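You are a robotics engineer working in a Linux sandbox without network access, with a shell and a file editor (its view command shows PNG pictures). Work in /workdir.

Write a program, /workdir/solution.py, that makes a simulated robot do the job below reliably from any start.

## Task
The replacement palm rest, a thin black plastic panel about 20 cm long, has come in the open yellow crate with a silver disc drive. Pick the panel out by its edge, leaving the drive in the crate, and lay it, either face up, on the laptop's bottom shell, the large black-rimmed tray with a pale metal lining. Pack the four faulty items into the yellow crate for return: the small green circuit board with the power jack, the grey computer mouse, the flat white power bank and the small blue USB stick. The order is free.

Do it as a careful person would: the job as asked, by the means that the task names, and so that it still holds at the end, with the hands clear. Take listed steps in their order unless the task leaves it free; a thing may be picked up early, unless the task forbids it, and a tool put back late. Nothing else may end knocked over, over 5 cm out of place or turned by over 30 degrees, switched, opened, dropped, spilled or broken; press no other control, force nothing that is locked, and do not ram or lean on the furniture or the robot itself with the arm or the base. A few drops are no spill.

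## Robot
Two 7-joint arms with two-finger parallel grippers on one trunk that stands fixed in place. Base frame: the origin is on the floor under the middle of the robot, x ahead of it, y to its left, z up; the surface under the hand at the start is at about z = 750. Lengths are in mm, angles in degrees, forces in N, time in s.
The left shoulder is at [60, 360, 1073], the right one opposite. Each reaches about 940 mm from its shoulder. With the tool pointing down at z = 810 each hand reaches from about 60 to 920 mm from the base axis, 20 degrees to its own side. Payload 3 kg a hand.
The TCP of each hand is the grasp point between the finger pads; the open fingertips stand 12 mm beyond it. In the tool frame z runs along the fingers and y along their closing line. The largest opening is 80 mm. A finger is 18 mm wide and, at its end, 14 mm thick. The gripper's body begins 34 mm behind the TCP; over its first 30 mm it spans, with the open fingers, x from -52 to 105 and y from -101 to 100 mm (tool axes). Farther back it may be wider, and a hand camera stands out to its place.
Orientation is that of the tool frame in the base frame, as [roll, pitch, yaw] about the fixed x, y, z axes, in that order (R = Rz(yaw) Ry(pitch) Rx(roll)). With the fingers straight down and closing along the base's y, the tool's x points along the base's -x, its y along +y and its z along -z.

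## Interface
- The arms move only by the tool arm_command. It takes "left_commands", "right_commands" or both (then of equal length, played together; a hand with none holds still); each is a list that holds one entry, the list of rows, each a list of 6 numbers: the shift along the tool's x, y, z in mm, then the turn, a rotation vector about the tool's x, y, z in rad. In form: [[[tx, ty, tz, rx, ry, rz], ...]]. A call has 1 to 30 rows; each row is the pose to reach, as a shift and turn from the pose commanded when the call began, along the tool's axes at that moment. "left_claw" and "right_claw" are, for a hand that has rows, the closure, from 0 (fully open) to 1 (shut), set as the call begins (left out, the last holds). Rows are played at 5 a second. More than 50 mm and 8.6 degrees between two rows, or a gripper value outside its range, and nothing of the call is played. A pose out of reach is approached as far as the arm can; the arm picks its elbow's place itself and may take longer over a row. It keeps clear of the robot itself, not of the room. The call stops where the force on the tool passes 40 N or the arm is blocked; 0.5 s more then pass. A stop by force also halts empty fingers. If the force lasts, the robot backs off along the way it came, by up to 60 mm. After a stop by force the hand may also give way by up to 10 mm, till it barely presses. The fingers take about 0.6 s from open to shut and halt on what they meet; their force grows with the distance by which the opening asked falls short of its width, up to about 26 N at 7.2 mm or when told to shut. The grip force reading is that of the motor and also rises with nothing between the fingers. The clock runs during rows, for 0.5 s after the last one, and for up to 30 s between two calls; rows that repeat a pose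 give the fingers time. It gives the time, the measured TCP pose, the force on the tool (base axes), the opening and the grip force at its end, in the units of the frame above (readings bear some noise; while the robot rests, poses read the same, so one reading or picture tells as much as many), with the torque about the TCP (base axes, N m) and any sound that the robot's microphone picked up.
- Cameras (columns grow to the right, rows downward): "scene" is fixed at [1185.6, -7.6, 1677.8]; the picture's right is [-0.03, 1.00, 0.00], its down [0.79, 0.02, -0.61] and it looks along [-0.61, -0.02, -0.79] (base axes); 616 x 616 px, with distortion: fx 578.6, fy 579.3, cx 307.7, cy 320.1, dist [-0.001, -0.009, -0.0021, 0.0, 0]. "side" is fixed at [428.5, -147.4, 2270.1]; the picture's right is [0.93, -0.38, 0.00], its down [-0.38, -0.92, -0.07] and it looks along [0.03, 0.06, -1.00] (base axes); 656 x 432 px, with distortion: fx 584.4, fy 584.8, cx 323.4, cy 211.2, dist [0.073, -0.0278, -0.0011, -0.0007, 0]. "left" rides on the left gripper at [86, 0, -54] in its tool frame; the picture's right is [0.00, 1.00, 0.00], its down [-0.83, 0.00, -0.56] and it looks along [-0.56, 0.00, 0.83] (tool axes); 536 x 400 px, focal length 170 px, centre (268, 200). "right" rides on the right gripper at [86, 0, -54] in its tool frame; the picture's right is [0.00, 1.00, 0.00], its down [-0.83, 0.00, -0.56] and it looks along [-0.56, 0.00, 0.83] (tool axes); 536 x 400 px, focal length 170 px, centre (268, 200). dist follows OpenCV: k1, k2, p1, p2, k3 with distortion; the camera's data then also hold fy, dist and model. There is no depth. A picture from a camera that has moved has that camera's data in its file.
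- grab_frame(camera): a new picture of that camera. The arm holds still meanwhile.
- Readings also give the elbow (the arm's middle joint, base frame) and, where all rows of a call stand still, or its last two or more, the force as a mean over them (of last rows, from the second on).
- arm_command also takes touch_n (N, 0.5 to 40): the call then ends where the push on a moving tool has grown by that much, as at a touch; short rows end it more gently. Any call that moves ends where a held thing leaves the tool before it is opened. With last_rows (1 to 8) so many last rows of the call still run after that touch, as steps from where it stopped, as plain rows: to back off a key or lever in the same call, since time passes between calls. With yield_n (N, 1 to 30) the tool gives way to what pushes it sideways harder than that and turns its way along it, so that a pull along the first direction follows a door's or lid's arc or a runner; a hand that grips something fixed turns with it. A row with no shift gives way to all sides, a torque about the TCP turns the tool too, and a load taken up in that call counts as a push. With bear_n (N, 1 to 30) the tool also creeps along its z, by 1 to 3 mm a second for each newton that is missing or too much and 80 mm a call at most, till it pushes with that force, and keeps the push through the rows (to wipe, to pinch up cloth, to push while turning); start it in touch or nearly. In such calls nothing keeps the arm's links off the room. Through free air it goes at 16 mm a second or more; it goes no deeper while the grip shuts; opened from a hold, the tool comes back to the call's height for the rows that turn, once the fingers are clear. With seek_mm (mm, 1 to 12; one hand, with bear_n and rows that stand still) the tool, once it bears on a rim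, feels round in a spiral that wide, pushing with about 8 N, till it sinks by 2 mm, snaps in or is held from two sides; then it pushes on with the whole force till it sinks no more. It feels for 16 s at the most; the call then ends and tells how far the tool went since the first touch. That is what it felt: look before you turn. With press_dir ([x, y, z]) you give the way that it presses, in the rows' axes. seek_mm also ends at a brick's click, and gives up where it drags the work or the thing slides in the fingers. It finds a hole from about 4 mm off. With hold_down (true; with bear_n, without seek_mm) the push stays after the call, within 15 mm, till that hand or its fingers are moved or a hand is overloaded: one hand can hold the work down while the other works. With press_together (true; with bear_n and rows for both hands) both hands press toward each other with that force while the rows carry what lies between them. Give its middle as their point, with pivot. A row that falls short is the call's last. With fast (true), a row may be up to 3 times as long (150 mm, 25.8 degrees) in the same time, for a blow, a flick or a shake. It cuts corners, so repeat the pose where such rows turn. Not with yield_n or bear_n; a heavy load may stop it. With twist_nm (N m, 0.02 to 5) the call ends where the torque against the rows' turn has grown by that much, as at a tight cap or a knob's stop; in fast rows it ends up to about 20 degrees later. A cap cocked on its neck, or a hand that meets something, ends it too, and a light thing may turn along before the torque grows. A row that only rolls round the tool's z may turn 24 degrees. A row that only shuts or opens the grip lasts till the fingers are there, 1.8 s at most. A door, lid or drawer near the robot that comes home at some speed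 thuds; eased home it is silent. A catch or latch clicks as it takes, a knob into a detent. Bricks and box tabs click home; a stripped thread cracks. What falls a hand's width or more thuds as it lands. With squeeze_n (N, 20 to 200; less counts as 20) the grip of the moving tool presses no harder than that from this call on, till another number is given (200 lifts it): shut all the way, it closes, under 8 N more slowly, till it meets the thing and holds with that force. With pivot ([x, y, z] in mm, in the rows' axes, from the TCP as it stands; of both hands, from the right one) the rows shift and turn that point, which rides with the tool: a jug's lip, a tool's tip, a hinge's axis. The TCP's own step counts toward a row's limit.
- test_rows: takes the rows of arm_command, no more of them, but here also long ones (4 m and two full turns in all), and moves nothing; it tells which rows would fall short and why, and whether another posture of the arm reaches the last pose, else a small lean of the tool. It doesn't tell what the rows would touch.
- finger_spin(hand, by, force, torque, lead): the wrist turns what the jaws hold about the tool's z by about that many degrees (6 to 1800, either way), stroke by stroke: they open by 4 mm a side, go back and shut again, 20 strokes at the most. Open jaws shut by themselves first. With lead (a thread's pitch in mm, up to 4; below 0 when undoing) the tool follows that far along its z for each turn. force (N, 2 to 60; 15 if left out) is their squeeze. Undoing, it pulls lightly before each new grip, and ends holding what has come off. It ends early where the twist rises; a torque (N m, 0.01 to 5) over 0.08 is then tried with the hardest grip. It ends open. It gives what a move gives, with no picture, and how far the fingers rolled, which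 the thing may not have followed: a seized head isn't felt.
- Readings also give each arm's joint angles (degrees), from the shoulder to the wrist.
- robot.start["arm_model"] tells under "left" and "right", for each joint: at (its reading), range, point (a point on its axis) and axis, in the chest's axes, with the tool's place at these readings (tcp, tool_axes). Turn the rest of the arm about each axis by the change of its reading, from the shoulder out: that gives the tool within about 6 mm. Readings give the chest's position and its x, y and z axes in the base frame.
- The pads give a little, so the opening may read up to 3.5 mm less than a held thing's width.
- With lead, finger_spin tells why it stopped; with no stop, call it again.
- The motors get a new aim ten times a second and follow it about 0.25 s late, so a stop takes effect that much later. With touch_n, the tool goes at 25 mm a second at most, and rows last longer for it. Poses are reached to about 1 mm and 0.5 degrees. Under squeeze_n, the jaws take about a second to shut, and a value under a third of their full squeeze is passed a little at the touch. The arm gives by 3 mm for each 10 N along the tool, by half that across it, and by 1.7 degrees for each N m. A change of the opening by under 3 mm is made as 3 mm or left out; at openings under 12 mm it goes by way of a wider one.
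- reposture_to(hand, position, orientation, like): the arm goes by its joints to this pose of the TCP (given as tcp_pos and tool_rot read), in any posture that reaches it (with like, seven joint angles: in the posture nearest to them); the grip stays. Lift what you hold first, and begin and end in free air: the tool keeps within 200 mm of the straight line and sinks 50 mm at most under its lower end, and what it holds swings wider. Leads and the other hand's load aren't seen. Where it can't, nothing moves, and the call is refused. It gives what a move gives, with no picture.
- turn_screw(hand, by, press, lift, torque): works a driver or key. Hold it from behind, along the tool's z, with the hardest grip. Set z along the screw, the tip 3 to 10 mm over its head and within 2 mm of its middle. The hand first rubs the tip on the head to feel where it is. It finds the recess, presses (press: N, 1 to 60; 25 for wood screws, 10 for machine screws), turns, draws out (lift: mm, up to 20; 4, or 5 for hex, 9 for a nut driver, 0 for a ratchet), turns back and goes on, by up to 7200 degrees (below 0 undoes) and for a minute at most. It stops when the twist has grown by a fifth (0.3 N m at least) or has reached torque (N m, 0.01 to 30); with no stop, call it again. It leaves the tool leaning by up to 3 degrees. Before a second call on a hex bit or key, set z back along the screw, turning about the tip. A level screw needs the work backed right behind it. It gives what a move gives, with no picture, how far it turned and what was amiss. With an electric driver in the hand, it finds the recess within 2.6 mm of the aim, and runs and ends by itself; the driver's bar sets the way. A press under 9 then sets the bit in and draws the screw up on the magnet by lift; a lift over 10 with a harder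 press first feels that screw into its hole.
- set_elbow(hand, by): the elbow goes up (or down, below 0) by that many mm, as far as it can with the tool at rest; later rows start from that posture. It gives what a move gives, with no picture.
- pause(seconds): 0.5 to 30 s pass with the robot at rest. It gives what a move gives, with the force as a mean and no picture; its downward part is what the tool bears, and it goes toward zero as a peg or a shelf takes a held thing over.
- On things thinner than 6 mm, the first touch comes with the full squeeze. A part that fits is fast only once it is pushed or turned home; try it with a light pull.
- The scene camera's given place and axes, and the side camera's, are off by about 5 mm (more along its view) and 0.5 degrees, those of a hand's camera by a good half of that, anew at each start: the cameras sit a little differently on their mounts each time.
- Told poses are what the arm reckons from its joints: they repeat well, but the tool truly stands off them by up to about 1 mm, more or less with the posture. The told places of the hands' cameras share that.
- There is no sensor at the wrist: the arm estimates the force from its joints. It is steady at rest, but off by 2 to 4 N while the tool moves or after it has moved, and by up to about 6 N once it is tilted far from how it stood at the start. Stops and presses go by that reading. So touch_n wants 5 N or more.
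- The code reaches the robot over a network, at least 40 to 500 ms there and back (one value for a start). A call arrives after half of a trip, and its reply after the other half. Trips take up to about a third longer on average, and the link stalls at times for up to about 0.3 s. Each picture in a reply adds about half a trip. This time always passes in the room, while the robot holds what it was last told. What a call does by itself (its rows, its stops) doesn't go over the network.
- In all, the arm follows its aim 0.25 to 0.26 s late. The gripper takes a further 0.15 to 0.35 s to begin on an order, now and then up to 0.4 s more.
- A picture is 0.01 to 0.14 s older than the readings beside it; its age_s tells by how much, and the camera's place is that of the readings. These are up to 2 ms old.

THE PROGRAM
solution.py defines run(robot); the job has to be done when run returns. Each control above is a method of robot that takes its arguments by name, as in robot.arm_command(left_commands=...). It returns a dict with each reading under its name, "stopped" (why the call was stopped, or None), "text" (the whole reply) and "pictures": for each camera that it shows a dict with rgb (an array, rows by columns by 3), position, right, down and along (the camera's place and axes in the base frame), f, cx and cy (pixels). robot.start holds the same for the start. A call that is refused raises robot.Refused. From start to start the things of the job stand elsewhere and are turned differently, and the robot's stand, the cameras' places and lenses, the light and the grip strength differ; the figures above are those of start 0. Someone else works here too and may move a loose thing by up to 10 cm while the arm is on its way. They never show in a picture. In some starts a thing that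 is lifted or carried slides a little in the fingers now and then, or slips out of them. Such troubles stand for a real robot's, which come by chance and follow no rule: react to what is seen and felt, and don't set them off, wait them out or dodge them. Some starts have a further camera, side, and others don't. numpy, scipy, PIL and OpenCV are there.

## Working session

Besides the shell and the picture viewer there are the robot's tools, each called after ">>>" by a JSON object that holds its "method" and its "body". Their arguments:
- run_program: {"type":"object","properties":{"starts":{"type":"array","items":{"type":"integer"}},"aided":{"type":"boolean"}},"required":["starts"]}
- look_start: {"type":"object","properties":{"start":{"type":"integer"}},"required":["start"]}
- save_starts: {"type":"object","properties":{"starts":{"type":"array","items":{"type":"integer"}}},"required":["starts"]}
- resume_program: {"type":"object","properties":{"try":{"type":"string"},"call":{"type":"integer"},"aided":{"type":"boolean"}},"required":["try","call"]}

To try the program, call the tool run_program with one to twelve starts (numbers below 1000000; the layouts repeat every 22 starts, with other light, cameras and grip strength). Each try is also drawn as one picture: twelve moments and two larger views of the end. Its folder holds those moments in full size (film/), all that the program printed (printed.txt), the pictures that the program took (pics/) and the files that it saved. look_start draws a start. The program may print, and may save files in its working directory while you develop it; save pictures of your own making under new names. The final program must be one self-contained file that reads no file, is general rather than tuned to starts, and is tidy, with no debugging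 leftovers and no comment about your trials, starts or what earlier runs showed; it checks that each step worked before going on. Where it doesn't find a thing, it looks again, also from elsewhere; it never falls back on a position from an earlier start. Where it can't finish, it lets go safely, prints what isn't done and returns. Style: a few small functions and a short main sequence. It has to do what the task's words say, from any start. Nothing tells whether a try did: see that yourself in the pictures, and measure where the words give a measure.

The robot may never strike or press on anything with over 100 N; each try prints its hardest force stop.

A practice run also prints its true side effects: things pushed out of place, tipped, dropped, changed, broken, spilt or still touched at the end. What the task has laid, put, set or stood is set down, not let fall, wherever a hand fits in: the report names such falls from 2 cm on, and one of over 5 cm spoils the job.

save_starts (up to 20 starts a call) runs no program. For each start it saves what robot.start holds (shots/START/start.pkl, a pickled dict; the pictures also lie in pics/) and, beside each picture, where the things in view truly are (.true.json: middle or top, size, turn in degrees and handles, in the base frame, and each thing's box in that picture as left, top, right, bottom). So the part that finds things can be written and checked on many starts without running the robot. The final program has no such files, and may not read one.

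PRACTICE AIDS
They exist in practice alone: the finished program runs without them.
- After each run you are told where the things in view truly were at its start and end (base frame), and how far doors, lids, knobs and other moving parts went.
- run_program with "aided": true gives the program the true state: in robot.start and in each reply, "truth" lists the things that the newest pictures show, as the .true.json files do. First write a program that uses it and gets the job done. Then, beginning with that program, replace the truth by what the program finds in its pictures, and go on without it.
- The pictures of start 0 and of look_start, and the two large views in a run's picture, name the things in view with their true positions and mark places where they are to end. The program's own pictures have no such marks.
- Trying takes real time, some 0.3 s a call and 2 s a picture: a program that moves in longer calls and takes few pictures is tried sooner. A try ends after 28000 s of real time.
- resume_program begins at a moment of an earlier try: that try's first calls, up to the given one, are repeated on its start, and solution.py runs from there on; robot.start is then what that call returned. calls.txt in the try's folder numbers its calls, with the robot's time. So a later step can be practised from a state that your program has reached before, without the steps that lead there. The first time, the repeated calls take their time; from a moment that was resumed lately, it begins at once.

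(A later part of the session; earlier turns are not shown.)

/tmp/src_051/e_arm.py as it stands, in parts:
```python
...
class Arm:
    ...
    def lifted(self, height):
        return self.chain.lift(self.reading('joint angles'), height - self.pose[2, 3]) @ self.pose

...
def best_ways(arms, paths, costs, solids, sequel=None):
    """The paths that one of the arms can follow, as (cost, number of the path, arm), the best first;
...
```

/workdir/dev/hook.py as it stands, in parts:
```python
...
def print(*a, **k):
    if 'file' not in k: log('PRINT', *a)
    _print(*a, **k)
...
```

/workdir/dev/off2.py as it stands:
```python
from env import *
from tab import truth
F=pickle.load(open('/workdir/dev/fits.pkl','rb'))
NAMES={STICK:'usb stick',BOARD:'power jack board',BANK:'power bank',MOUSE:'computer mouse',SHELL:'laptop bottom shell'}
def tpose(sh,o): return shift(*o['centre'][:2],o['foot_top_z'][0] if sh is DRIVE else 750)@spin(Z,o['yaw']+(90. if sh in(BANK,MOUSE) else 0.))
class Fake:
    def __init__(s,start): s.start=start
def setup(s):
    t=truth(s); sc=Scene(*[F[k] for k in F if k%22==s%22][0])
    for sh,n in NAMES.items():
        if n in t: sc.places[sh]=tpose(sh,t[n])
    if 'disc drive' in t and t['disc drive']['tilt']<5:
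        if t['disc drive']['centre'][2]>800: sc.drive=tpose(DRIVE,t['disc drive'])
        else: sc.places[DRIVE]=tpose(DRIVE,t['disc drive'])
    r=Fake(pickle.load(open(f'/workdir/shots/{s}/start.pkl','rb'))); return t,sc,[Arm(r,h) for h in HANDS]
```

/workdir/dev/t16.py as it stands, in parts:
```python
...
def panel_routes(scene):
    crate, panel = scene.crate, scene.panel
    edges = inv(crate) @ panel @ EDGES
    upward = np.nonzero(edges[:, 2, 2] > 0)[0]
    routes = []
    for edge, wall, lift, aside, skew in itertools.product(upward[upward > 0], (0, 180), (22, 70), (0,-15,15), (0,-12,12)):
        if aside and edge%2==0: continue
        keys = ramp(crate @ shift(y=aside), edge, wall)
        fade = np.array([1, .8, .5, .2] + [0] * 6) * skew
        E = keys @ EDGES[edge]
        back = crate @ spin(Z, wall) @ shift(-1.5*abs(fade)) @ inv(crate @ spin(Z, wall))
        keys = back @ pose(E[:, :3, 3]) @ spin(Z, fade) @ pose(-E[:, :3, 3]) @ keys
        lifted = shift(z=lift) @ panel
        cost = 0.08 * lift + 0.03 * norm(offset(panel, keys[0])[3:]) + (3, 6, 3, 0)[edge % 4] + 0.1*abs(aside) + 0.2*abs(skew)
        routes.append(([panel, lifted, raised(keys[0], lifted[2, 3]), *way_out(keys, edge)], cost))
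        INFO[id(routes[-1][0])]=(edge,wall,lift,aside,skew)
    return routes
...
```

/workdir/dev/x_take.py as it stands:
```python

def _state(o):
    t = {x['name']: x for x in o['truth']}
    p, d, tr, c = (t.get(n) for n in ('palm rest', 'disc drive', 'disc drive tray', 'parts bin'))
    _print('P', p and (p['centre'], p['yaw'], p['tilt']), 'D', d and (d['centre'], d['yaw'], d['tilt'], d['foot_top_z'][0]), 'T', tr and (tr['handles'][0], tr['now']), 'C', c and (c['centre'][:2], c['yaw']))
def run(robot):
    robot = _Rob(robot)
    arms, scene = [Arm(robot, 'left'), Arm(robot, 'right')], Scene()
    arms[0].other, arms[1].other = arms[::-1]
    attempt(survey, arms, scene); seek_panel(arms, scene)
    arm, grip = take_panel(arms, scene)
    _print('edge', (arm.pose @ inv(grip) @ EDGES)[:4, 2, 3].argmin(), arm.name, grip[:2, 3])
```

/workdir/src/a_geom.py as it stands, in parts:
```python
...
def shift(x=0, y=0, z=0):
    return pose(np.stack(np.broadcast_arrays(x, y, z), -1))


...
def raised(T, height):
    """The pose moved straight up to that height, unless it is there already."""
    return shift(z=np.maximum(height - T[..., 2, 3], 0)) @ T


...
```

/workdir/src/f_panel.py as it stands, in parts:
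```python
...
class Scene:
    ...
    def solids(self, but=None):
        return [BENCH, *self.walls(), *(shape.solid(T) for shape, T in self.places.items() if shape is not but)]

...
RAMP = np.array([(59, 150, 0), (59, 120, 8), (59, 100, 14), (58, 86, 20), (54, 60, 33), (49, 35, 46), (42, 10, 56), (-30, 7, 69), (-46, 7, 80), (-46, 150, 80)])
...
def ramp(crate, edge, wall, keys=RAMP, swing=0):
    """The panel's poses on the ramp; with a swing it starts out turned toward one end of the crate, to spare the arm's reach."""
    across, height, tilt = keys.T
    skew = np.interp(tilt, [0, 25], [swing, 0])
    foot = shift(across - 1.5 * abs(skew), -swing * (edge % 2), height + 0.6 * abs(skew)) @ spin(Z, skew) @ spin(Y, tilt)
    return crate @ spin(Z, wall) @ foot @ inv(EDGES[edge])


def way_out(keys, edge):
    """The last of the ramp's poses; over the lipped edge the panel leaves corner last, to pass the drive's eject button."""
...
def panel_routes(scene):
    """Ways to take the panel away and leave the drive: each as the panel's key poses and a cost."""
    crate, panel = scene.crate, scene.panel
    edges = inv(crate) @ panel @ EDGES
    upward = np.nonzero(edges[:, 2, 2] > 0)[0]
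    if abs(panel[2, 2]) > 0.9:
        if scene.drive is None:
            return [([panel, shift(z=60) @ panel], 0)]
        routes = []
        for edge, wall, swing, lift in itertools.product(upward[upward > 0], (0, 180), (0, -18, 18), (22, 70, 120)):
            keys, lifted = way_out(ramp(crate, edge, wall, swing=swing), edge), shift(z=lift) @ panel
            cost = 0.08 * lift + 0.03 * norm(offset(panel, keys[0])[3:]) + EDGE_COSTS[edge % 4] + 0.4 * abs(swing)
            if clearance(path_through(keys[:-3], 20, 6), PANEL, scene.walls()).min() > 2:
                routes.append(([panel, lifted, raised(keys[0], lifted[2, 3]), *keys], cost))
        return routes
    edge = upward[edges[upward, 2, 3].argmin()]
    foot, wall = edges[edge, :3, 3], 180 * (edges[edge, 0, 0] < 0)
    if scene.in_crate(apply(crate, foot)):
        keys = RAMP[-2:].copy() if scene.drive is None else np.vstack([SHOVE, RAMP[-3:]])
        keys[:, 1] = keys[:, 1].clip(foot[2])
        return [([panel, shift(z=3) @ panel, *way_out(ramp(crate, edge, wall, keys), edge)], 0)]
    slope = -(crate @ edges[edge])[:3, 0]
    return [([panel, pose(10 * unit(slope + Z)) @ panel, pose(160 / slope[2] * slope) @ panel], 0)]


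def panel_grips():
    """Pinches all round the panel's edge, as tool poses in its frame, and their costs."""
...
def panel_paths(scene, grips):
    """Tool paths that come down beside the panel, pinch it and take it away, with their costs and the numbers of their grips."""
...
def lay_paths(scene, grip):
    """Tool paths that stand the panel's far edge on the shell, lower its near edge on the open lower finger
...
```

>>> {"method": "run_program", "body": {"starts": [46,78,167,77,44,50,62,47,53,58,65,64], "aided": true}}

```text
start 46: the program ran to its end; ended at 109 s after 44 calls; force stops 0; side effects: palm rest is still touched; picture: runs/067_start46/film.png
truly, at the start (base frame, mm): palm rest middle [360.0, -50.0, 881.0], turned 180.0 degrees; laptop bottom shell middle [731.0, -17.0, 775.0], turned 90.0 degrees; power bank middle [434.0, 476.0, 757.0], turned 99.0 degrees; parts bin middle [394.0, -112.0, 812.0], turned 118.0 degrees; power jack board middle [326.0, 148.0, 757.0], turned -44.0 degrees; computer mouse middle [465.0, -319.0, 769.0], turned 131.0 degrees; usb stick middle [514.0, 115.0, 754.0], turned -148.0 degrees; disc drive tray middle [352.0, -69.0, 889.0], slid to 0.0 (shut 0.0, open 95.0); disc drive middle [356.0, -58.0, 890.0], turned -173.0 degrees; tweezers leg middle [552.0, 253.0, 754.0], turned to -0.0 degrees (shut 0.0, open 6.0); tweezers middle [558.0, 256.0, 754.0], turned 90.0 degrees; steel parts dish middle [630.0, 300.0, 759.0], turned 86.0 degrees; small plastic cup middle [600.0, 480.0, 772.0], turned 90.0 degrees; modem card middle [778.0, 265.0, 754.0], turned 78.0 degrees; laptop speaker middle [783.0, 224.0, 756.0], turned 105.0 degrees; foam swab middle [618.0, 534.0, 753.0], turned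 1.0 degrees
truly, at the end (base frame, mm): palm rest middle [368.0, -63.0, 1003.0], turned -152.0 degrees; laptop bottom shell middle [731.0, -17.0, 775.0], turned 90.0 degrees; power bank middle [434.0, 476.0, 757.0], turned 99.0 degrees; parts bin middle [394.0, -110.0, 812.0], turned 119.0 degrees; power jack board middle [326.0, 148.0, 757.0], turned -44.0 degrees; computer mouse middle [465.0, -319.0, 769.0], turned 131.0 degrees; usb stick middle [514.0, 115.0, 754.0], turned -148.0 degrees; disc drive middle [393.0, -105.0, 760.0], turned -151.0 degrees; disc drive tray middle [394.0, -116.0, 759.0], slid to 0.0 (shut 0.0, open 95.0)
truly, parts that move: disc drive tray slides from 0 (shut) to 95 (open) mm: 0 at the start, 0 to 0 on the way, 0 at the end; tweezers leg turns from 0 (shut) to 6 (open) degrees: -0 at the start, -0 to -0 on the way, -0 at the end; bit case lid turns from 0 (shut) to 180 (open) degrees: 180 at the start, 180 to 180 on the way, 180 at the end; bench socket switch turns from -14 (shut) to 14 (open) degrees: -14 at the start, -14 to -14 on the way, -14 at the end
edge 3 left [30.  90.3]

start 78: the program ran to its end; ended at 112 s after 48 calls; force stops 0; side effects: palm rest is still touched; picture: runs/067_start78/film.png
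truly, at the start (base frame, mm): palm rest middle [414.0, -26.0, 847.0], turned -175.0 degrees; laptop bottom shell middle [781.0, 33.0, 775.0], turned 90.0 degrees; power bank middle [428.0, 360.0, 758.0], turned -136.0 degrees; parts bin middle [425.0, -75.0, 812.0], turned 95.0 degrees; power jack board middle [550.0, 156.0, 757.0], turned 173.0 degrees; computer mouse middle [489.0, -406.0, 769.0], turned -154.0 degrees; usb stick middle [501.0, 229.0, 754.0], turned 141.0 degrees; disc drive middle [414.0, -53.0, 816.0], turned -175.0 degrees; tweezers middle [608.0, 306.0, 754.0], turned 90.0 degrees; tweezers leg middle [602.0, 303.0, 754.0], turned to -0.0 degrees (shut 0.0, open 6.0); disc drive tray middle [410.0, -58.0, 806.0], slid to 0.0 (shut 0.0, open 95.0); steel parts dish middle [680.0, 350.0, 759.0], turned 86.0 degrees
truly, at the end (base frame, mm): palm rest middle [420.0, -18.0, 1000.0], turned -175.0 degrees; laptop bottom shell middle [781.0, 33.0, 775.0], turned 90.0 degrees; power bank middle [428.0, 360.0, 758.0], turned -136.0 degrees; parts bin middle [425.0, -71.0, 812.0], turned 95.0 degrees; power jack board middle [550.0, 156.0, 757.0], turned 173.0 degrees; computer mouse middle [489.0, -406.0, 769.0], turned -154.0 degrees; usb stick middle [501.0, 229.0, 754.0], turned 141.0 degrees; disc drive middle [418.0, -66.0, 760.0], turned -175.0 degrees; disc drive tray middle [414.0, -77.0, 759.0], slid to 0.0 (shut 0.0, open 95.0)
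truly, parts that move: tweezers leg turns from 0 (shut) to 6 (open) degrees: -0 at the start, -0 to -0 on the way, -0 at the end; disc drive tray slides from 0 (shut) to 95 (open) mm: 0 at the start, 0 to 0 on the way, 0 at the end; bit case lid turns from 0 (shut) to 180 (open) degrees: 180 at the start, 180 to 180 on the way, 180 at the end; bench socket switch turns from -14 (shut) to 14 (open) degrees: -14 at the start, -14 to -14 on the way, -14 at the end
edge 3 right [ 0.  90.3]

start 167: the program ran to its end; ended at 121 s after 46 calls; force stops 0; side effects: palm rest is still touched; picture: runs/067_start167/film.png
truly, at the start (base frame, mm): palm rest middle [360.0, -50.0, 881.0], turned 180.0 degrees; laptop bottom shell middle [731.0, -17.0, 775.0], turned 90.0 degrees; power bank middle [442.0, 369.0, 758.0], turned 77.0 degrees; parts bin middle [380.0, -6.0, 812.0], turned 118.0 degrees; power jack board middle [305.0, 261.0, 757.0], turned -90.0 degrees; computer mouse middle [413.0, -518.0, 769.0], turned -95.0 degrees; usb stick middle [484.0, 212.0, 754.0], turned 171.0 degrees; disc drive eject button middle [377.0, -123.0, 890.0], slid to -0.0 (shut 0.0, open 2.0); steel parts dish middle [630.0, 300.0, 759.0], turned 86.0 degrees; tweezers leg middle [552.0, 253.0, 754.0], turned to -0.0 degrees (shut 0.0, open 6.0); tweezers middle [558.0, 256.0, 754.0], turned 90.0 degrees; disc drive tray middle [352.0, -69.0, 889.0], slid to 0.0 (shut 0.0, open 95.0); disc drive middle [356.0, -58.0, 890.0], turned -173.0 degrees; small plastic cup middle [600.0, 480.0, 772.0], turned 90.0 degrees; modem card middle [778.0, 265.0, 754.0], turned 78.0 degrees; laptop speaker middle [783.0, 224.0, 756.0], turned 105.0 degrees
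truly, at the end (base frame, mm): palm rest middle [403.0, -54.0, 990.0], turned 121.0 degrees; laptop bottom shell middle [731.0, -17.0, 775.0], turned 90.0 degrees; power bank middle [442.0, 369.0, 758.0], turned 77.0 degrees; parts bin middle [380.0, -6.0, 812.0], turned 118.0 degrees; power jack board middle [305.0, 261.0, 757.0], turned -90.0 degrees; computer mouse middle [413.0, -518.0, 769.0], turned -95.0 degrees; usb stick middle [484.0, 212.0, 754.0], turned 171.0 degrees; disc drive tray middle [355.0, -11.0, 759.0], slid to 0.0 (shut 0.0, open 95.0); disc drive middle [366.0, -11.0, 760.0], turned 118.0 degrees
truly, parts that move: disc drive eject button slides from 0 (shut) to 2 (open) mm: -0 at the start, -0 to -0 on the way, -0 at the end; tweezers leg turns from 0 (shut) to 6 (open) degrees: -0 at the start, -0 to -0 on the way, -0 at the end; disc drive tray slides from 0 (shut) to 95 (open) mm: 0 at the start, 0 to 0 on the way, 0 at the end; bit case lid turns from 0 (shut) to 180 (open) degrees: 180 at the start, 180 to 180 on the way, 180 at the end; bench socket switch turns from -14 (shut) to 14 (open) degrees: -14 at the start, -14 to -14 on the way, -14 at the end
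edge 2 right [ 77.5 -90. ]

start 77: the program ran to its end; ended at 113 s after 48 calls; force stops 0; side effects: palm rest is still touched; picture: runs/067_start77/film.png
truly, at the start (base frame, mm): palm rest middle [311.0, -37.0, 841.0], turned -179.0 degrees; laptop bottom shell middle [681.0, 33.0, 775.0], turned 90.0 degrees; power bank middle [395.0, 302.0, 758.0], turned -87.0 degrees; parts bin middle [326.0, -76.0, 812.0], turned -89.0 degrees; power jack board middle [256.0, 160.0, 757.0], turned 19.0 degrees; computer mouse middle [285.0, -367.0, 769.0], turned -69.0 degrees; usb stick middle [340.0, 164.0, 754.0], turned -71.0 degrees; soldering iron cord middle [682.0, -227.0, 777.0]; tweezers middle [508.0, 306.0, 754.0], turned 90.0 degrees; tweezers leg middle [502.0, 303.0, 754.0], turned to -0.0 degrees (shut 0.0, open 6.0); steel parts dish middle [580.0, 350.0, 759.0], turned 86.0 degrees; display hinge rail middle [741.0, -165.0, 754.0], turned 177.0 degrees; soldering iron plug middle [565.0, -420.0, 807.0], turned 90.0 degrees; laptop speaker middle [733.0, 274.0, 756.0], turned 105.0 degrees; modem card middle [728.0, 315.0, 754.0], turned 78.0 degrees; laptop display middle [696.0, 19.0, 758.0], turned 90.0 degrees
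truly, at the end (base frame, mm): palm rest middle [325.0, -22.0, 1001.0], turned -179.0 degrees; laptop bottom shell middle [681.0, 33.0, 775.0], turned 90.0 degrees; power bank middle [395.0, 302.0, 758.0], turned -87.0 degrees; parts bin middle [326.0, -76.0, 812.0], turned -89.0 degrees; power jack board middle [256.0, 160.0, 757.0], turned 19.0 degrees; computer mouse middle [285.0, -367.0, 769.0], turned -69.0 degrees; usb stick middle [340.0, 164.0, 754.0], turned -71.0 degrees; disc drive middle [320.0, -70.0, 760.0], turned -179.0 degrees; disc drive tray middle [315.0, -81.0, 759.0], slid to 0.0 (shut 0.0, open 95.0)
truly, parts that move: tweezers leg turns from 0 (shut) to 6 (open) degrees: -0 at the start, -0 to -0 on the way, -0 at the end; bit case lid turns from 0 (shut) to 180 (open) degrees: 180 at the start, 180 to 180 on the way, 180 at the end; fan rotor turns from 0 (shut) to 360 (open) degrees: 0 at the start, 0 to 0 on the way, 0 at the end; disc drive tray slides from 0 (shut) to 95 (open) mm: 0 at the start, 0 to 0 on the way, 0 at the end; bench socket switch turns from -14 (shut) to 14 (open) degrees: -14 at the start, -14 to -14 on the way, -14 at the end
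edge 3 right [ 0.  90.3]

start 44: the program ran to its end; ended at 108 s after 45 calls; force stops 0; side effects: palm rest is still touched; picture: runs/067_start44/film.png
truly, at the start (base frame, mm): palm rest middle [460.0, -50.0, 881.0], turned 180.0 degrees; laptop bottom shell middle [831.0, -17.0, 775.0], turned 90.0 degrees; power bank middle [554.0, 332.0, 758.0], turned -73.0 degrees; parts bin middle [524.0, -16.0, 812.0], turned -130.0 degrees; power jack board middle [392.0, 188.0, 757.0], turned 86.0 degrees; computer mouse middle [456.0, -447.0, 769.0], turned -24.0 degrees; usb stick middle [561.0, 195.0, 754.0], turned 17.0 degrees; disc drive tray middle [452.0, -69.0, 889.0], slid to 0.0 (shut 0.0, open 95.0); disc drive middle [456.0, -58.0, 890.0], turned -173.0 degrees; soldering iron cord middle [832.0, -277.0, 777.0]; tweezers leg middle [652.0, 253.0, 754.0], turned to -0.0 degrees (shut 0.0, open 6.0); tweezers middle [658.0, 256.0, 754.0], turned 90.0 degrees; soldering iron plug middle [715.0, -470.0, 807.0], turned 90.0 degrees; steel parts dish middle [730.0, 300.0, 759.0], turned 86.0 degrees; laptop display middle [846.0, -31.0, 758.0], turned 90.0 degrees; display hinge rail middle [891.0, -215.0, 754.0], turned 177.0 degrees
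truly, at the end (base frame, mm): palm rest middle [560.0, 29.0, 1001.0], turned 140.0 degrees; laptop bottom shell middle [831.0, -17.0, 775.0], turned 90.0 degrees; power bank middle [554.0, 332.0, 758.0], turned -73.0 degrees; parts bin middle [525.0, -14.0, 812.0], turned -131.0 degrees; power jack board middle [392.0, 188.0, 757.0], turned 86.0 degrees; computer mouse middle [456.0, -447.0, 769.0], turned -24.0 degrees; usb stick middle [561.0, 195.0, 754.0], turned 17.0 degrees; disc drive middle [529.0, -11.0, 760.0], turned 139.0 degrees; disc drive tray middle [518.0, -16.0, 759.0], slid to 0.0 (shut 0.0, open 95.0); tweezers middle [658.0, 256.0, 754.0], turned 90.0 degrees; tweezers leg middle [652.0, 253.0, 754.0], turned to -0.0 degrees (shut 0.0, open 6.0); steel parts dish middle [730.0, 300.0, 759.0], turned 86.0 degrees
truly, parts that move: disc drive tray slides from 0 (shut) to 95 (open) mm: 0 at the start, 0 to 0 on the way, 0 at the end; tweezers leg turns from 0 (shut) to 6 (open) degrees: -0 at the start, -0 to -0 on the way, -0 at the end; bit case lid turns from 0 (shut) to 180 (open) degrees: 180 at the start, 180 to 180 on the way, 180 at the end; disc drive eject button slides from 0 (shut) to 2 (open) mm: -0 at the start, -0 to -0 on the way, -0 at the end
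edge 3 left [-45.   90.3]

start 50: the program crashed; ended at 58 s after 34 calls; force stops 0; side effects: none; picture: runs/067_start50/film.png
truly, at the start (base frame, mm): palm rest middle [410.0, 0.0, 881.0], turned -180.0 degrees; laptop bottom shell middle [781.0, 33.0, 775.0], turned 90.0 degrees; power bank middle [541.0, 528.0, 758.0], turned -171.0 degrees; parts bin middle [454.0, 16.0, 812.0], turned -99.0 degrees; power jack board middle [387.0, 185.0, 757.0], turned 10.0 degrees; computer mouse middle [405.0, -365.0, 769.0], turned 15.0 degrees; usb stick middle [529.0, 174.0, 754.0], turned 112.0 degrees; tweezers leg middle [602.0, 303.0, 754.0], turned to -0.0 degrees (shut 0.0, open 6.0); tweezers middle [608.0, 306.0, 754.0], turned 90.0 degrees; soldering iron cord middle [782.0, -227.0, 777.0]; soldering iron plug middle [665.0, -420.0, 807.0], turned 90.0 degrees; disc drive tray middle [402.0, -19.0, 889.0], slid to 0.0 (shut 0.0, open 95.0); disc drive middle [406.0, -8.0, 890.0], turned -173.0 degrees; steel parts dish middle [680.0, 350.0, 759.0], turned 86.0 degrees; small plastic cup middle [650.0, 530.0, 772.0], turned 90.0 degrees; display hinge rail middle [841.0, -165.0, 754.0], turned 177.0 degrees
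truly, at the end (base frame, mm): palm rest middle [410.0, 0.0, 881.0], turned -180.0 degrees; laptop bottom shell middle [781.0, 33.0, 775.0], turned 90.0 degrees; power bank middle [541.0, 528.0, 758.0], turned -171.0 degrees; parts bin middle [454.0, 16.0, 812.0], turned -99.0 degrees; power jack board middle [387.0, 185.0, 757.0], turned 10.0 degrees; computer mouse middle [405.0, -365.0, 769.0], turned 15.0 degrees; usb stick middle [529.0, 174.0, 754.0], turned 112.0 degrees; disc drive middle [406.0, -8.0, 890.0], turned -173.0 degrees; disc drive tray middle [402.0, -19.0, 889.0], slid to 0.0 (shut 0.0, open 95.0); tweezers middle [608.0, 306.0, 754.0], turned 90.0 degrees; tweezers leg middle [602.0, 303.0, 754.0], turned to -0.0 degrees (shut 0.0, open 6.0)
truly, parts that move: tweezers leg turns from 0 (shut) to 6 (open) degrees: -0 at the start, -0 to -0 on the way, -0 at the end; disc drive tray slides from 0 (shut) to 95 (open) mm: 0 at the start, 0 to 0 on the way, 0 at the end; bit case lid turns from 0 (shut) to 180 (open) degrees: 180 at the start, 180 to 180 on the way, 180 at the end; bench socket switch turns from -14 (shut) to 14 (open) degrees: -14 at the start, -14 to -14 on the way, -14 at the end; disc drive eject button slides from 0 (shut) to 2 (open) mm: -0 at the start, -0 to -0 on the way, -0 at the end
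Traceback (most recent call last):
  File "solution.py", line 1436, in run
    arm, grip = take_panel(arms, scene)
                ~~~~~~~~~~^^^^^^^^^^^^^
  File "solution.py", line 1400, in w
    r = f(*a, **k); log(name, show(a, r)); return r
  File "solution.py", line 896, in take_panel
    arm, n = approach(arms, paths, costs + grip_costs[holds], scene.solids(), lambda arm, n: laying(arm, holds[n]))
             ~~~~~~~~^^^^^^^^^^^^^^^^^^^^^^^^^^^^^^^^^^^^^^^^^^^^^^^^^^^^^^^^^^^^^^^^^^^^^^^^^^^^^^^^^^^^^^^^^^^^^^
  File "solution.py", line 724, in approach
    raise NoWay('no arm can get there')
<run_path>.NoWay: no arm can get there

start 62: the program crashed; ended at 56 s after 35 calls; force stops 0; side effects: none; picture: runs/067_start62/film.png
truly, at the start (base frame, mm): palm rest middle [410.0, -50.0, 881.0], turned 180.0 degrees; laptop bottom shell middle [781.0, -17.0, 775.0], turned 90.0 degrees; power bank middle [541.0, 380.0, 758.0], turned -89.0 degrees; parts bin middle [475.0, -33.0, 812.0], turned 62.0 degrees; power jack board middle [360.0, 170.0, 757.0], turned 66.0 degrees; computer mouse middle [472.0, -254.0, 769.0], turned -68.0 degrees; usb stick middle [459.0, 185.0, 754.0], turned -81.0 degrees; disc drive eject button middle [427.0, -123.0, 890.0], slid to -0.0 (shut 0.0, open 2.0); disc drive tray middle [402.0, -69.0, 889.0], slid to 0.0 (shut 0.0, open 95.0); disc drive middle [406.0, -58.0, 890.0], turned -173.0 degrees; tweezers leg middle [602.0, 253.0, 754.0], turned to -0.0 degrees (shut 0.0, open 6.0); tweezers middle [608.0, 256.0, 754.0], turned 90.0 degrees; soldering iron plug middle [665.0, -470.0, 807.0], turned 90.0 degrees; soldering iron cord middle [782.0, -277.0, 777.0]; steel parts dish middle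 [680.0, 300.0, 759.0], turned 86.0 degrees; small plastic cup middle [650.0, 480.0, 772.0], turned 90.0 degrees
truly, at the end (base frame, mm): palm rest middle [410.0, -50.0, 881.0], turned 180.0 degrees; laptop bottom shell middle [781.0, -17.0, 775.0], turned 90.0 degrees; power bank middle [541.0, 380.0, 758.0], turned -89.0 degrees; parts bin middle [475.0, -33.0, 812.0], turned 62.0 degrees; power jack board middle [360.0, 170.0, 757.0], turned 66.0 degrees; computer mouse middle [472.0, -254.0, 769.0], turned -68.0 degrees; usb stick middle [459.0, 185.0, 754.0], turned -81.0 degrees; disc drive middle [406.0, -58.0, 890.0], turned -173.0 degrees; disc drive tray middle [402.0, -69.0, 889.0], slid to 0.0 (shut 0.0, open 95.0); tweezers middle [608.0, 256.0, 754.0], turned 90.0 degrees; tweezers leg middle [602.0, 253.0, 754.0], turned to -0.0 degrees (shut 0.0, open 6.0); steel parts dish middle [680.0, 300.0, 759.0], turned 86.0 degrees
truly, parts that move: disc drive eject button slides from 0 (shut) to 2 (open) mm: -0 at the start, -0 to -0 on the way, -0 at the end; disc drive tray slides from 0 (shut) to 95 (open) mm: 0 at the start, 0 to 0 on the way, 0 at the end; tweezers leg turns from 0 (shut) to 6 (open) degrees: -0 at the start, -0 to -0 on the way, -0 at the end; bench socket switch turns from -14 (shut) to 14 (open) degrees: -14 at the start, -14 to -14 on the way, -14 at the end
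Traceback (most recent call last):
  File "solution.py", line 1436, in run
    arm, grip = take_panel(arms, scene)
                ~~~~~~~~~~^^^^^^^^^^^^^
  File "solution.py", line 1400, in w
    r = f(*a, **k); log(name, show(a, r)); return r
  File "solution.py", line 896, in take_panel
    arm, n = approach(arms, paths, costs + grip_costs[holds], scene.solids(), lambda arm, n: laying(arm, holds[n]))
             ~~~~~~~~^^^^^^^^^^^^^^^^^^^^^^^^^^^^^^^^^^^^^^^^^^^^^^^^^^^^^^^^^^^^^^^^^^^^^^^^^^^^^^^^^^^^^^^^^^^^^^
  File "solution.py", line 724, in approach
    raise NoWay('no arm can get there')
<run_path>.NoWay: no arm can get there

start 47: the program ran to its end; ended at 115 s after 44 calls; force stops 0; side effects: palm rest is still touched; picture: runs/067_start47/film.png
truly, at the start (base frame, mm): palm rest middle [460.0, 50.0, 881.0], turned -180.0 degrees; laptop bottom shell middle [831.0, 83.0, 775.0], turned 90.0 degrees; power bank middle [485.0, 436.0, 758.0], turned 167.0 degrees; parts bin middle [518.0, -41.0, 812.0], turned -4.0 degrees; power jack board middle [637.0, 182.0, 757.0], turned -179.0 degrees; computer mouse middle [478.0, -305.0, 769.0], turned 118.0 degrees; usb stick middle [602.0, 253.0, 754.0], turned -142.0 degrees; disc drive eject button middle [477.0, -23.0, 890.0], slid to -0.0 (shut 0.0, open 2.0); disc drive tray middle [452.0, 31.0, 889.0], slid to 0.0 (shut 0.0, open 95.0); disc drive middle [456.0, 42.0, 890.0], turned -173.0 degrees; soldering iron plug middle [715.0, -370.0, 807.0], turned 90.0 degrees; soldering iron cord middle [832.0, -177.0, 777.0]; tweezers leg middle [652.0, 353.0, 754.0], turned to -0.0 degrees (shut 0.0, open 6.0); tweezers middle [658.0, 356.0, 754.0], turned 90.0 degrees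; steel parts dish middle [730.0, 400.0, 759.0], turned 86.0 degrees; small plastic cup middle [700.0, 580.0, 772.0], turned 90.0 degrees
truly, at the end (base frame, mm): palm rest middle [571.0, -46.0, 990.0], turned 173.0 degrees; laptop bottom shell middle [831.0, 83.0, 775.0], turned 90.0 degrees; power bank middle [485.0, 436.0, 758.0], turned 167.0 degrees; parts bin middle [518.0, -41.0, 812.0], turned -4.0 degrees; power jack board middle [637.0, 182.0, 757.0], turned -179.0 degrees; computer mouse middle [478.0, -305.0, 769.0], turned 118.0 degrees; usb stick middle [602.0, 253.0, 754.0], turned -142.0 degrees; disc drive middle [516.0, -54.0, 760.0], turned 176.0 degrees; disc drive tray middle [510.0, -64.0, 759.0], slid to 0.0 (shut 0.0, open 95.0); laptop display middle [846.0, 69.0, 758.0], turned 90.0 degrees; soldering iron cord middle [832.0, -177.0, 777.0]; tweezers middle [658.0, 356.0, 754.0], turned 90.0 degrees; tweezers leg middle [652.0, 353.0, 754.0], turned to -0.0 degrees (shut 0.0, open 6.0)
truly, parts that move: disc drive eject button slides from 0 (shut) to 2 (open) mm: -0 at the start, -0 to -0 on the way, -0 at the end; disc drive tray slides from 0 (shut) to 95 (open) mm: 0 at the start, 0 to 0 on the way, 0 at the end; tweezers leg turns from 0 (shut) to 6 (open) degrees: -0 at the start, -0 to -0 on the way, -0 at the end; bench socket switch turns from -14 (shut) to 14 (open) degrees: -14 at the start, -14 to -14 on the way, -14 at the end; bit case lid turns from 0 (shut) to 180 (open) degrees: 180 at the start, 180 to 180 on the way, 180 at the end
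edge 2 left [77.5 90. ]

start 53: the program ran to its end; ended at 123 s after 44 calls; force stops 0; side effects: palm rest is still touched; picture: runs/067_start53/film.png
truly, at the start (base frame, mm): palm rest middle [460.0, -50.0, 881.0], turned -180.0 degrees; laptop bottom shell middle [831.0, -17.0, 775.0], turned 90.0 degrees; power bank middle [441.0, 454.0, 757.0], turned -85.0 degrees; parts bin middle [445.0, -106.0, 812.0], turned -177.0 degrees; power jack board middle [398.0, 216.0, 757.0], turned -152.0 degrees; computer mouse middle [436.0, -336.0, 769.0], turned 24.0 degrees; usb stick middle [486.0, 163.0, 754.0], turned 20.0 degrees; disc drive tray middle [452.0, -69.0, 889.0], slid to 0.0 (shut 0.0, open 95.0); disc drive middle [456.0, -58.0, 890.0], turned -173.0 degrees; tweezers leg middle [652.0, 253.0, 754.0], turned to -0.0 degrees (shut 0.0, open 6.0); tweezers middle [658.0, 256.0, 754.0], turned 90.0 degrees; steel parts dish middle [730.0, 300.0, 759.0], turned 86.0 degrees; small plastic cup middle [700.0, 480.0, 772.0], turned 90.0 degrees
truly, at the end (base frame, mm): palm rest middle [498.0, -102.0, 988.0], turned 179.0 degrees; laptop bottom shell middle [831.0, -17.0, 775.0], turned 90.0 degrees; power bank middle [441.0, 454.0, 757.0], turned -85.0 degrees; parts bin middle [446.0, -106.0, 812.0], turned -177.0 degrees; power jack board middle [398.0, 216.0, 757.0], turned -152.0 degrees; computer mouse middle [436.0, -336.0, 769.0], turned 24.0 degrees; usb stick middle [486.0, 163.0, 754.0], turned 20.0 degrees; disc drive middle [445.0, -116.0, 760.0], turned -177.0 degrees; disc drive tray middle [441.0, -127.0, 759.0], slid to 0.0 (shut 0.0, open 95.0); laptop display middle [846.0, -31.0, 758.0], turned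 90.0 degrees
truly, parts that move: disc drive tray slides from 0 (shut) to 95 (open) mm: 0 at the start, 0 to 0 on the way, 0 at the end; tweezers leg turns from 0 (shut) to 6 (open) degrees: -0 at the start, -0 to -0 on the way, -0 at the end; bit case lid turns from 0 (shut) to 180 (open) degrees: 180 at the start, 180 to 180 on the way, 180 at the end; disc drive eject button slides from 0 (shut) to 2 (open) mm: -0 at the start, -0 to -0 on the way, -0 at the end
edge 2 left [77.5 45. ]

start 58: the program ran to its end; ended at 127 s after 45 calls; force stops 0; side effects: palm rest is still touched; picture: runs/067_start58/film.png
truly, at the start (base frame, mm): palm rest middle [410.0, 0.0, 881.0], turned 180.0 degrees; laptop bottom shell middle [781.0, 33.0, 775.0], turned 90.0 degrees; power bank middle [448.0, 549.0, 757.0], turned 44.0 degrees; parts bin middle [446.0, -38.0, 812.0], turned 124.0 degrees; power jack board middle [536.0, 293.0, 757.0], turned -14.0 degrees; computer mouse middle [380.0, -364.0, 769.0], turned -21.0 degrees; usb stick middle [461.0, 204.0, 754.0], turned 92.0 degrees; disc drive tray middle [402.0, -19.0, 889.0], slid to 0.0 (shut 0.0, open 95.0); disc drive middle [406.0, -8.0, 890.0], turned -173.0 degrees; small plastic cup middle [650.0, 530.0, 772.0], turned 90.0 degrees; tweezers leg middle [602.0, 303.0, 754.0], turned to -0.0 degrees (shut 0.0, open 6.0); tweezers middle [608.0, 306.0, 754.0], turned 90.0 degrees; steel parts dish middle [680.0, 350.0, 759.0], turned 86.0 degrees; foam swab middle [668.0, 584.0, 753.0], turned 1.0 degrees; multimeter dial middle [719.0, 650.0, 783.0], turned to 0.0 degrees (shut 0.0, open 120.0); multimeter middle [712.0, 650.0, 770.0], turned 90.0 degrees
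truly, at the end (base frame, mm): palm rest middle [414.0, 9.0, 1000.0], turned -146.0 degrees; laptop bottom shell middle [781.0, 33.0, 775.0], turned 90.0 degrees; power bank middle [448.0, 549.0, 757.0], turned 44.0 degrees; parts bin middle [444.0, -36.0, 812.0], turned 124.0 degrees; power jack board middle [536.0, 293.0, 757.0], turned -14.0 degrees; computer mouse middle [380.0, -364.0, 769.0], turned -21.0 degrees; usb stick middle [461.0, 204.0, 754.0], turned 92.0 degrees; disc drive middle [444.0, -30.0, 760.0], turned -147.0 degrees; disc drive tray middle [445.0, -41.0, 759.0], slid to 0.0 (shut 0.0, open 95.0)
truly, parts that move: disc drive tray slides from 0 (shut) to 95 (open) mm: 0 at the start, 0 to 0 on the way, 0 at the end; tweezers leg turns from 0 (shut) to 6 (open) degrees: -0 at the start, -0 to -0 on the way, -0 at the end; multimeter dial turns from 0 (shut) to 120 (open) degrees: 0 at the start, 0 to 0 on the way, 0 at the end; bit case lid turns from 0 (shut) to 180 (open) degrees: 180 at the start, 180 to 180 on the way, 180 at the end; bench socket switch turns from -14 (shut) to 14 (open) degrees: -14 at the start, -14 to -14 on the way, -14 at the end; disc drive eject button slides from 0 (shut) to 2 (open) mm: -0 at the start, -0 to -0 on the way, -0 at the end
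edge 3 left [-15.   90.3]

start 65: the program ran to its end; ended at 115 s after 44 calls; force stops 0; side effects: palm rest is still touched; picture: runs/067_start65/film.png
truly, at the start (base frame, mm): palm rest middle [360.0, -100.0, 881.0], turned -180.0 degrees; laptop bottom shell middle [731.0, -67.0, 775.0], turned 90.0 degrees; power bank middle [397.0, 459.0, 757.0], turned -165.0 degrees; parts bin middle [412.0, -129.0, 812.0], turned -88.0 degrees; power jack board middle [376.0, 294.0, 757.0], turned -54.0 degrees; computer mouse middle [374.0, -367.0, 769.0], turned 31.0 degrees; usb stick middle [505.0, 129.0, 754.0], turned 48.0 degrees; disc drive middle [356.0, -108.0, 890.0], turned -173.0 degrees; disc drive tray middle [352.0, -119.0, 889.0], slid to 0.0 (shut 0.0, open 95.0); tweezers leg middle [552.0, 203.0, 754.0], turned to -0.0 degrees (shut 0.0, open 6.0); tweezers middle [558.0, 206.0, 754.0], turned 90.0 degrees; soldering iron cord middle [732.0, -327.0, 777.0]; steel parts dish middle [630.0, 250.0, 759.0], turned 86.0 degrees; laptop display middle [746.0, -81.0, 758.0], turned 90.0 degrees; small plastic cup middle [600.0, 430.0, 772.0], turned 90.0 degrees; display hinge rail middle [791.0, -265.0, 754.0], turned 177.0 degrees
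truly, at the end (base frame, mm): palm rest middle [409.0, -72.0, 1000.0], turned -178.0 degrees; laptop bottom shell middle [731.0, -67.0, 775.0], turned 90.0 degrees; power bank middle [397.0, 459.0, 757.0], turned -165.0 degrees; parts bin middle [411.0, -126.0, 812.0], turned -88.0 degrees; power jack board middle [376.0, 294.0, 757.0], turned -54.0 degrees; computer mouse middle [374.0, -367.0, 769.0], turned 31.0 degrees; usb stick middle [505.0, 129.0, 754.0], turned 48.0 degrees; disc drive middle [412.0, -121.0, 760.0], turned -178.0 degrees; disc drive tray middle [407.0, -132.0, 759.0], slid to 0.0 (shut 0.0, open 95.0); tweezers middle [558.0, 206.0, 754.0], turned 90.0 degrees; tweezers leg middle [552.0, 203.0, 754.0], turned to -0.0 degrees (shut 0.0, open 6.0)
truly, parts that move: disc drive tray slides from 0 (shut) to 95 (open) mm: 0 at the start, 0 to 0 on the way, 0 at the end; tweezers leg turns from 0 (shut) to 6 (open) degrees: -0 at the start, -0 to -0 on the way, -0 at the end; bit case lid turns from 0 (shut) to 180 (open) degrees: 180 at the start, 180 to 180 on the way, 180 at the end; bench socket switch turns from -14 (shut) to 14 (open) degrees: -14 at the start, -14 to -14 on the way, -14 at the end
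edge 3 left [ 0.  90.3]

start 64: the program ran to its end; ended at 107 s after 44 calls; force stops 0; side effects: palm rest is still touched; picture: runs/067_start64/film.png
truly, at the start (base frame, mm): palm rest middle [410.0, -50.0, 881.0], turned -180.0 degrees; laptop bottom shell middle [781.0, -17.0, 775.0], turned 90.0 degrees; power bank middle [407.0, 338.0, 758.0], turned 48.0 degrees; parts bin middle [405.0, -120.0, 812.0], turned 2.0 degrees; power jack board middle [439.0, 217.0, 757.0], turned 50.0 degrees; computer mouse middle [506.0, -390.0, 769.0], turned 7.0 degrees; usb stick middle [517.0, 44.0, 754.0], turned 135.0 degrees; disc drive eject button middle [427.0, -123.0, 890.0], slid to -0.0 (shut 0.0, open 2.0); disc drive tray middle [402.0, -69.0, 889.0], slid to 0.0 (shut 0.0, open 95.0); disc drive middle [406.0, -58.0, 890.0], turned -173.0 degrees; soldering iron plug middle [665.0, -470.0, 807.0], turned 90.0 degrees; soldering iron cord middle [782.0, -277.0, 777.0]; tweezers leg middle [602.0, 253.0, 754.0], turned to -0.0 degrees (shut 0.0, open 6.0); tweezers middle [608.0, 256.0, 754.0], turned 90.0 degrees; bench socket switch middle [665.0, -548.0, 789.0], turned to -14.0 degrees (shut -14.0, open 14.0)
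truly, at the end (base frame, mm): palm rest middle [459.0, -119.0, 989.0], turned -178.0 degrees; laptop bottom shell middle [781.0, -17.0, 775.0], turned 90.0 degrees; power bank middle [407.0, 338.0, 758.0], turned 48.0 degrees; parts bin middle [408.0, -121.0, 812.0], turned 3.0 degrees; power jack board middle [439.0, 217.0, 757.0], turned 50.0 degrees; computer mouse middle [506.0, -390.0, 769.0], turned 7.0 degrees; usb stick middle [517.0, 44.0, 754.0], turned 135.0 degrees; disc drive middle [406.0, -136.0, 760.0], turned -178.0 degrees; disc drive tray middle [402.0, -147.0, 759.0], slid to 0.0 (shut 0.0, open 95.0); laptop display middle [796.0, -31.0, 758.0], turned 90.0 degrees; tweezers middle [608.0, 256.0, 754.0], turned 90.0 degrees; tweezers leg middle [602.0, 253.0, 754.0], turned to -0.0 degrees (shut 0.0, open 6.0)
truly, parts that move: disc drive eject button slides from 0 (shut) to 2 (open) mm: -0 at the start, -0 to -0 on the way, -0 at the end; disc drive tray slides from 0 (shut) to 95 (open) mm: 0 at the start, 0 to 0 on the way, 0 at the end; tweezers leg turns from 0 (shut) to 6 (open) degrees: -0 at the start, -0 to -0 on the way, -0 at the end; bench socket switch turns from -14 (shut) to 14 (open) degrees: -14 at the start, -14 to -14 on the way, -14 at the end
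edge 2 left [77.5 75. ]
```

```bash
cd /workdir; for s in 50 62; do dev/lg 067_start$s | grep -e find_ -e best_ways | tail -4; dev/lg 057_start$s | grep -e best_ways -e take_panel; cat runs/057_start$s/printed.txt; done; ls shots | tr '\n' ' '; cat dev/env.py; cat dev/t60.py | head -50
```

```text
 58.2 90 #34 find_crate (([456.7, 15.8, 750. , 0. , 0. , -99.7]), (14.9), ([454, 16, 812], -99, 0))
 58.2 97 #34 find_panel (([409.5, 0.1, 881.5, 0. , 0. , -0.2]), (56.8), ([410, 0, 881], -180, 0))
 58.2 98 #34 find_shape ('drive', ([407.3, -7.8, 884. , 6.8]), 0.9, ([406, -8, 890], -173, 0), 'pic', 12)
 58.2 112 #34 best_ways (243, 0, [])
 58.0 99 #34 best_ways (1380, 21, ((28.6), 20.6, 'right'))
 101.3 134 #44 take_panel (([ -0. , -90.3]), ([-0.2, 1. ]))
edge 1 right [ -0.  -90.3]
 56.2 80 #35 find_crate (([475. , -33.9, 750. , 0. , 0. , 62.3]), (21.8), ([475, -33, 812], 62, 0))
 56.2 83 #35 find_panel (([409.8, -50.8, 881.5, 0. , 0. , -0.3]), (57.0), ([410, -50, 881], 180, 0))
 56.2 84 #35 find_shape ('drive', ([406.7, -58.8, 884. , 6.7]), 0.93, ([406, -58, 890], -173, 0), 'pic', 12)
 56.2 88 #35 best_ways (140, 0, [])
 55.3 83 #35 best_ways (601, 11, ((47.9), 29.7, 'right'))
 100.1 129 #45 take_panel (([-75. , -90.3]), ([-0.3, 0.9]))
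edge 1 right [-75.  -90.3]
0 1 10 11 12 13 14 15 16 17 18 19 2 20 21 22 23 24 25 26 27 28 29 3 30 31 32 33 34 35 36 37 38 39 4 5 6 7 8 9 import sys,time,pickle,glob
from ds import data,T,sheet,boxsegs
import os
for f in sorted(glob.glob('/workdir/src/*.py')): exec(compile(open(f).read(),f,'exec'))
np.set_printoptions(precision=2,suppress=True,linewidth=200)
HANDS=("left","right"); inverse=inv
def views(D):
    m={h:camera_mount([v for v in D['views'] if v['hand']==h][:4]) for h in HANDS}
    V=[]
    for v in D['views']:
        w=View(v,m[v['hand']]); w.tag=v['tag']; w.hand=v['hand']; w.raw=v['rgb']; V.append(w)
    return V
def draw(v,items,c,r=100,s=3):
    u=v.project(np.asarray(c,float)).round(); M=np.array([[s,0,-(u[0]-r)*s],[0,s,-(u[1]-r)*s]],float)
    im=cv2.warpAffine(np.clip(v.rgb*210,0,255).astype(np.uint8),M,(2*r*s,2*r*s),flags=cv2.INTER_CUBIC)
    for pts,col in items:
        p=(v.project(pts)-u+r)*s; h=cv2.convexHull(p.astype(np.float32))
        cv2.polylines(im,[(h*16).astype(np.int32)],True,col,1,cv2.LINE_AA,4)
    return im
def shellT(t): return pose([*t['laptop bottom shell']['centre'][:2],785],turn(Z,90))
from off2 import *
import sys
def routes_tagged(scene):
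    crate, panel = scene.crate, scene.panel
    edges = inv(crate) @ panel @ EDGES
    upward = np.nonzero(edges[:, 2, 2] > 0)[0]
    out=[]
    for edge, wall, swing, lift in itertools.product(upward[upward > 0], (0, 180), (0, -18, 18), (22, 70, 120)):
        keys, lifted = way_out(ramp(crate, edge, wall, swing=swing), edge), shift(z=lift) @ panel
        cost = 0.08 * lift + 0.03 * norm(offset(panel, keys[0])[3:]) + 0.4 * abs(swing)
        if clearance(path_through(keys, 20, 6), PANEL, scene.walls()).min() > 2:
            out.append((edge,wall,swing,lift,[panel, lifted, raised(keys[0], lifted[2, 3]), *keys], cost))
    return out
for s in map(int,sys.argv[1:]):
    t,sc,arms=setup(s)
    R=routes_tagged(sc); line='%2d'%s
    grips, grip_costs = panel_grips()
    @functools.cache
    def laying(arm, hold):
        ways = best_ways([arm], *lay_paths(sc, grips[hold]), sc.solids())
        return max(ways[0][0] - 10, 0) if ways else np.inf
    for e in sorted({r[0] for r in R}):
        sel=[r for r in R if r[0]==e]
        panel_paths.__globals__['panel_routes']=lambda scene: [(r[4],r[5]) for r in sel]
        paths,costs,holds=panel_paths(sc,grips)
        W=best_ways(arms,paths,costs+grip_costs[holds],sc.solids(),lambda arm,n: laying(arm,holds[n])) if paths else []
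        line+=' | e%d '%e+('%5.1f %s grip %s'%(W[0][0],W[0][2].name[0],grips[holds[W[0][1]]][:2,3].round()) if W else 'none')
    print(line,flush=True)
```

```bash
cd /workdir; python3 - <<'E'
p='src/f_panel.py'; s=open(p).read()
a="""            keys, lifted = way_out(ramp(crate, edge, wall, swing=swing), edge), shift(z=lift) @ panel
"""
b="""            keys, lifted = ramp(crate, edge, wall, swing=swing), shift(z=lift) @ panel
"""
assert a in s; s=s.replace(a,b)
a="routes.append(([panel, lifted, raised(keys[0], lifted[2, 3]), *keys], cost))"
b="routes.append(([panel, lifted, raised(keys[0], lifted[2, 3]), *way_out(keys, edge)], cost))"
assert a in s; s=s.replace(a,b)
open(p,'w').write(s)
E
cat dev/off2.py | head -40; cat > dev/t61.py <<'E'
from off2 import *
import sys
for s in map(int,sys.argv[1:]):
    t,sc,arms=setup(s)
    grips, grip_costs = panel_grips()
    @functools.cache
    def laying(arm, hold):
        ways = best_ways([arm], *lay_paths(sc, grips[hold]), sc.solids())
        return max(ways[0][0] - 10, 0) if ways else np.inf
    line='%2d'%s
    for old in (1,0):
        RAMP[-3:]=[(0,7,70),(-40,7,80),(-40,150,80)] if old else [(-30,7,69),(-46,7,80),(-46,150,80)]
        paths,costs,holds=panel_paths(sc,grips)
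        W=best_ways(arms,paths,costs+grip_costs[holds],sc.solids(),lambda arm,n: laying(arm,holds[n])) if paths else []
        line+=' | %4d %3d '%(len(paths),len(W))+('%5.1f %s grip %s'%(W[0][0],W[0][2].name[0],grips[holds[W[0][1]]][:2,3].round()) if W else 'none')
    print(line,flush=True)
E
nproc; cd dev; time (for k in "0 2 3 4" "5 6 7 8" "9 11 12 13" "14 17 18 20 21"; do python3 t61.py $k > /tmp/t61_${k%% *}.txt 2>&1 & done; wait); cat /tmp/t61_*.txt
```

```text
from env import *
from tab import truth
F=pickle.load(open('/workdir/dev/fits.pkl','rb'))
NAMES={STICK:'usb stick',BOARD:'power jack board',BANK:'power bank',MOUSE:'computer mouse',SHELL:'laptop bottom shell'}
def tpose(sh,o): return shift(*o['centre'][:2],o['foot_top_z'][0] if sh is DRIVE else 750)@spin(Z,o['yaw']+(90. if sh in(BANK,MOUSE) else 0.))
class Fake:
    def __init__(s,start): s.start=start
def setup(s):
    t=truth(s); sc=Scene(*[F[k] for k in F if k%22==s%22][0])
    for sh,n in NAMES.items():
        if n in t: sc.places[sh]=tpose(sh,t[n])
    if 'disc drive' in t and t['disc drive']['tilt']<5:
        if t['disc drive']['centre'][2]>800: sc.drive=tpose(DRIVE,t['disc drive'])
        else: sc.places[DRIVE]=tpose(DRIVE,t['disc drive'])
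    r=Fake(pickle.load(open(f'/workdir/shots/{s}/start.pkl','rb'))); return t,sc,[Arm(r,h) for h in HANDS]
2
 0 | 1543  52  39.4 r grip [ 45. -90.] | 1543  45  38.0 r grip [ 45. -90.]
 2 | 2747  78  27.3 l grip [78. 75.] | 2747  64  27.6 l grip [15. 90.]
 3 | 3143  32  36.6 l grip [78. 90.] | 3143  32  36.6 l grip [78. 90.]
 4 | 2234  61  47.1 l grip [ 0. 90.] | 2234  61  47.0 l grip [ 0. 90.]
14 | 1518  71  38.7 l grip [-15.  90.] | 1518  31  31.7 l grip [-30.  90.]
17 | 2097   8  29.7 r grip [ 78. -90.] | 2097   8  29.7 r grip [ 78. -90.]
18 |  700  11  50.0 r grip [-75. -90.] |  700  10  47.9 r grip [-75. -90.]
20 | 3093   9  24.3 l grip [78. 75.] | 3093   9  24.3 l grip [78. 75.]
21 | 3139  59  18.7 l grip [ 0. 90.] | 3139  59  18.7 l grip [ 0. 90.]
 5 | 3080  13  18.1 l grip [78. 75.] | 3080  13  18.1 l grip [78. 75.]
 6 | 1910  10  27.5 r grip [ 15. -90.] | 1910  10  27.6 r grip [ 15. -90.]
 7 | 3431  21  15.4 r grip [78. 75.] | 3431  21  15.3 r grip [78. 60.]
 8 | 3548  14  18.7 l grip [78. 75.] | 3548  15  18.7 l grip [78. 75.]
 9 | 3830  67  35.8 l grip [78. 45.] | 3830  65  35.5 l grip [78. 45.]
11 |  254  38   1.8 r grip [ 0. 90.] |  254  38   1.8 r grip [ 0. 90.]
12 |  294  42   1.5 r grip [ 0. 90.] |  294  42   1.5 r grip [ 0. 90.]
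13 | 2393  21  23.6 r grip [ 30. -90.] | 2393  21  23.7 r grip [ 30. -90.]
real	2m49.330s
user	4m32.953s
sys	0m1.538s
```

```bash
cd /workdir; ./mk src/*.py dev/hook.py dev/x_take.py
```

```text
(no output)
```

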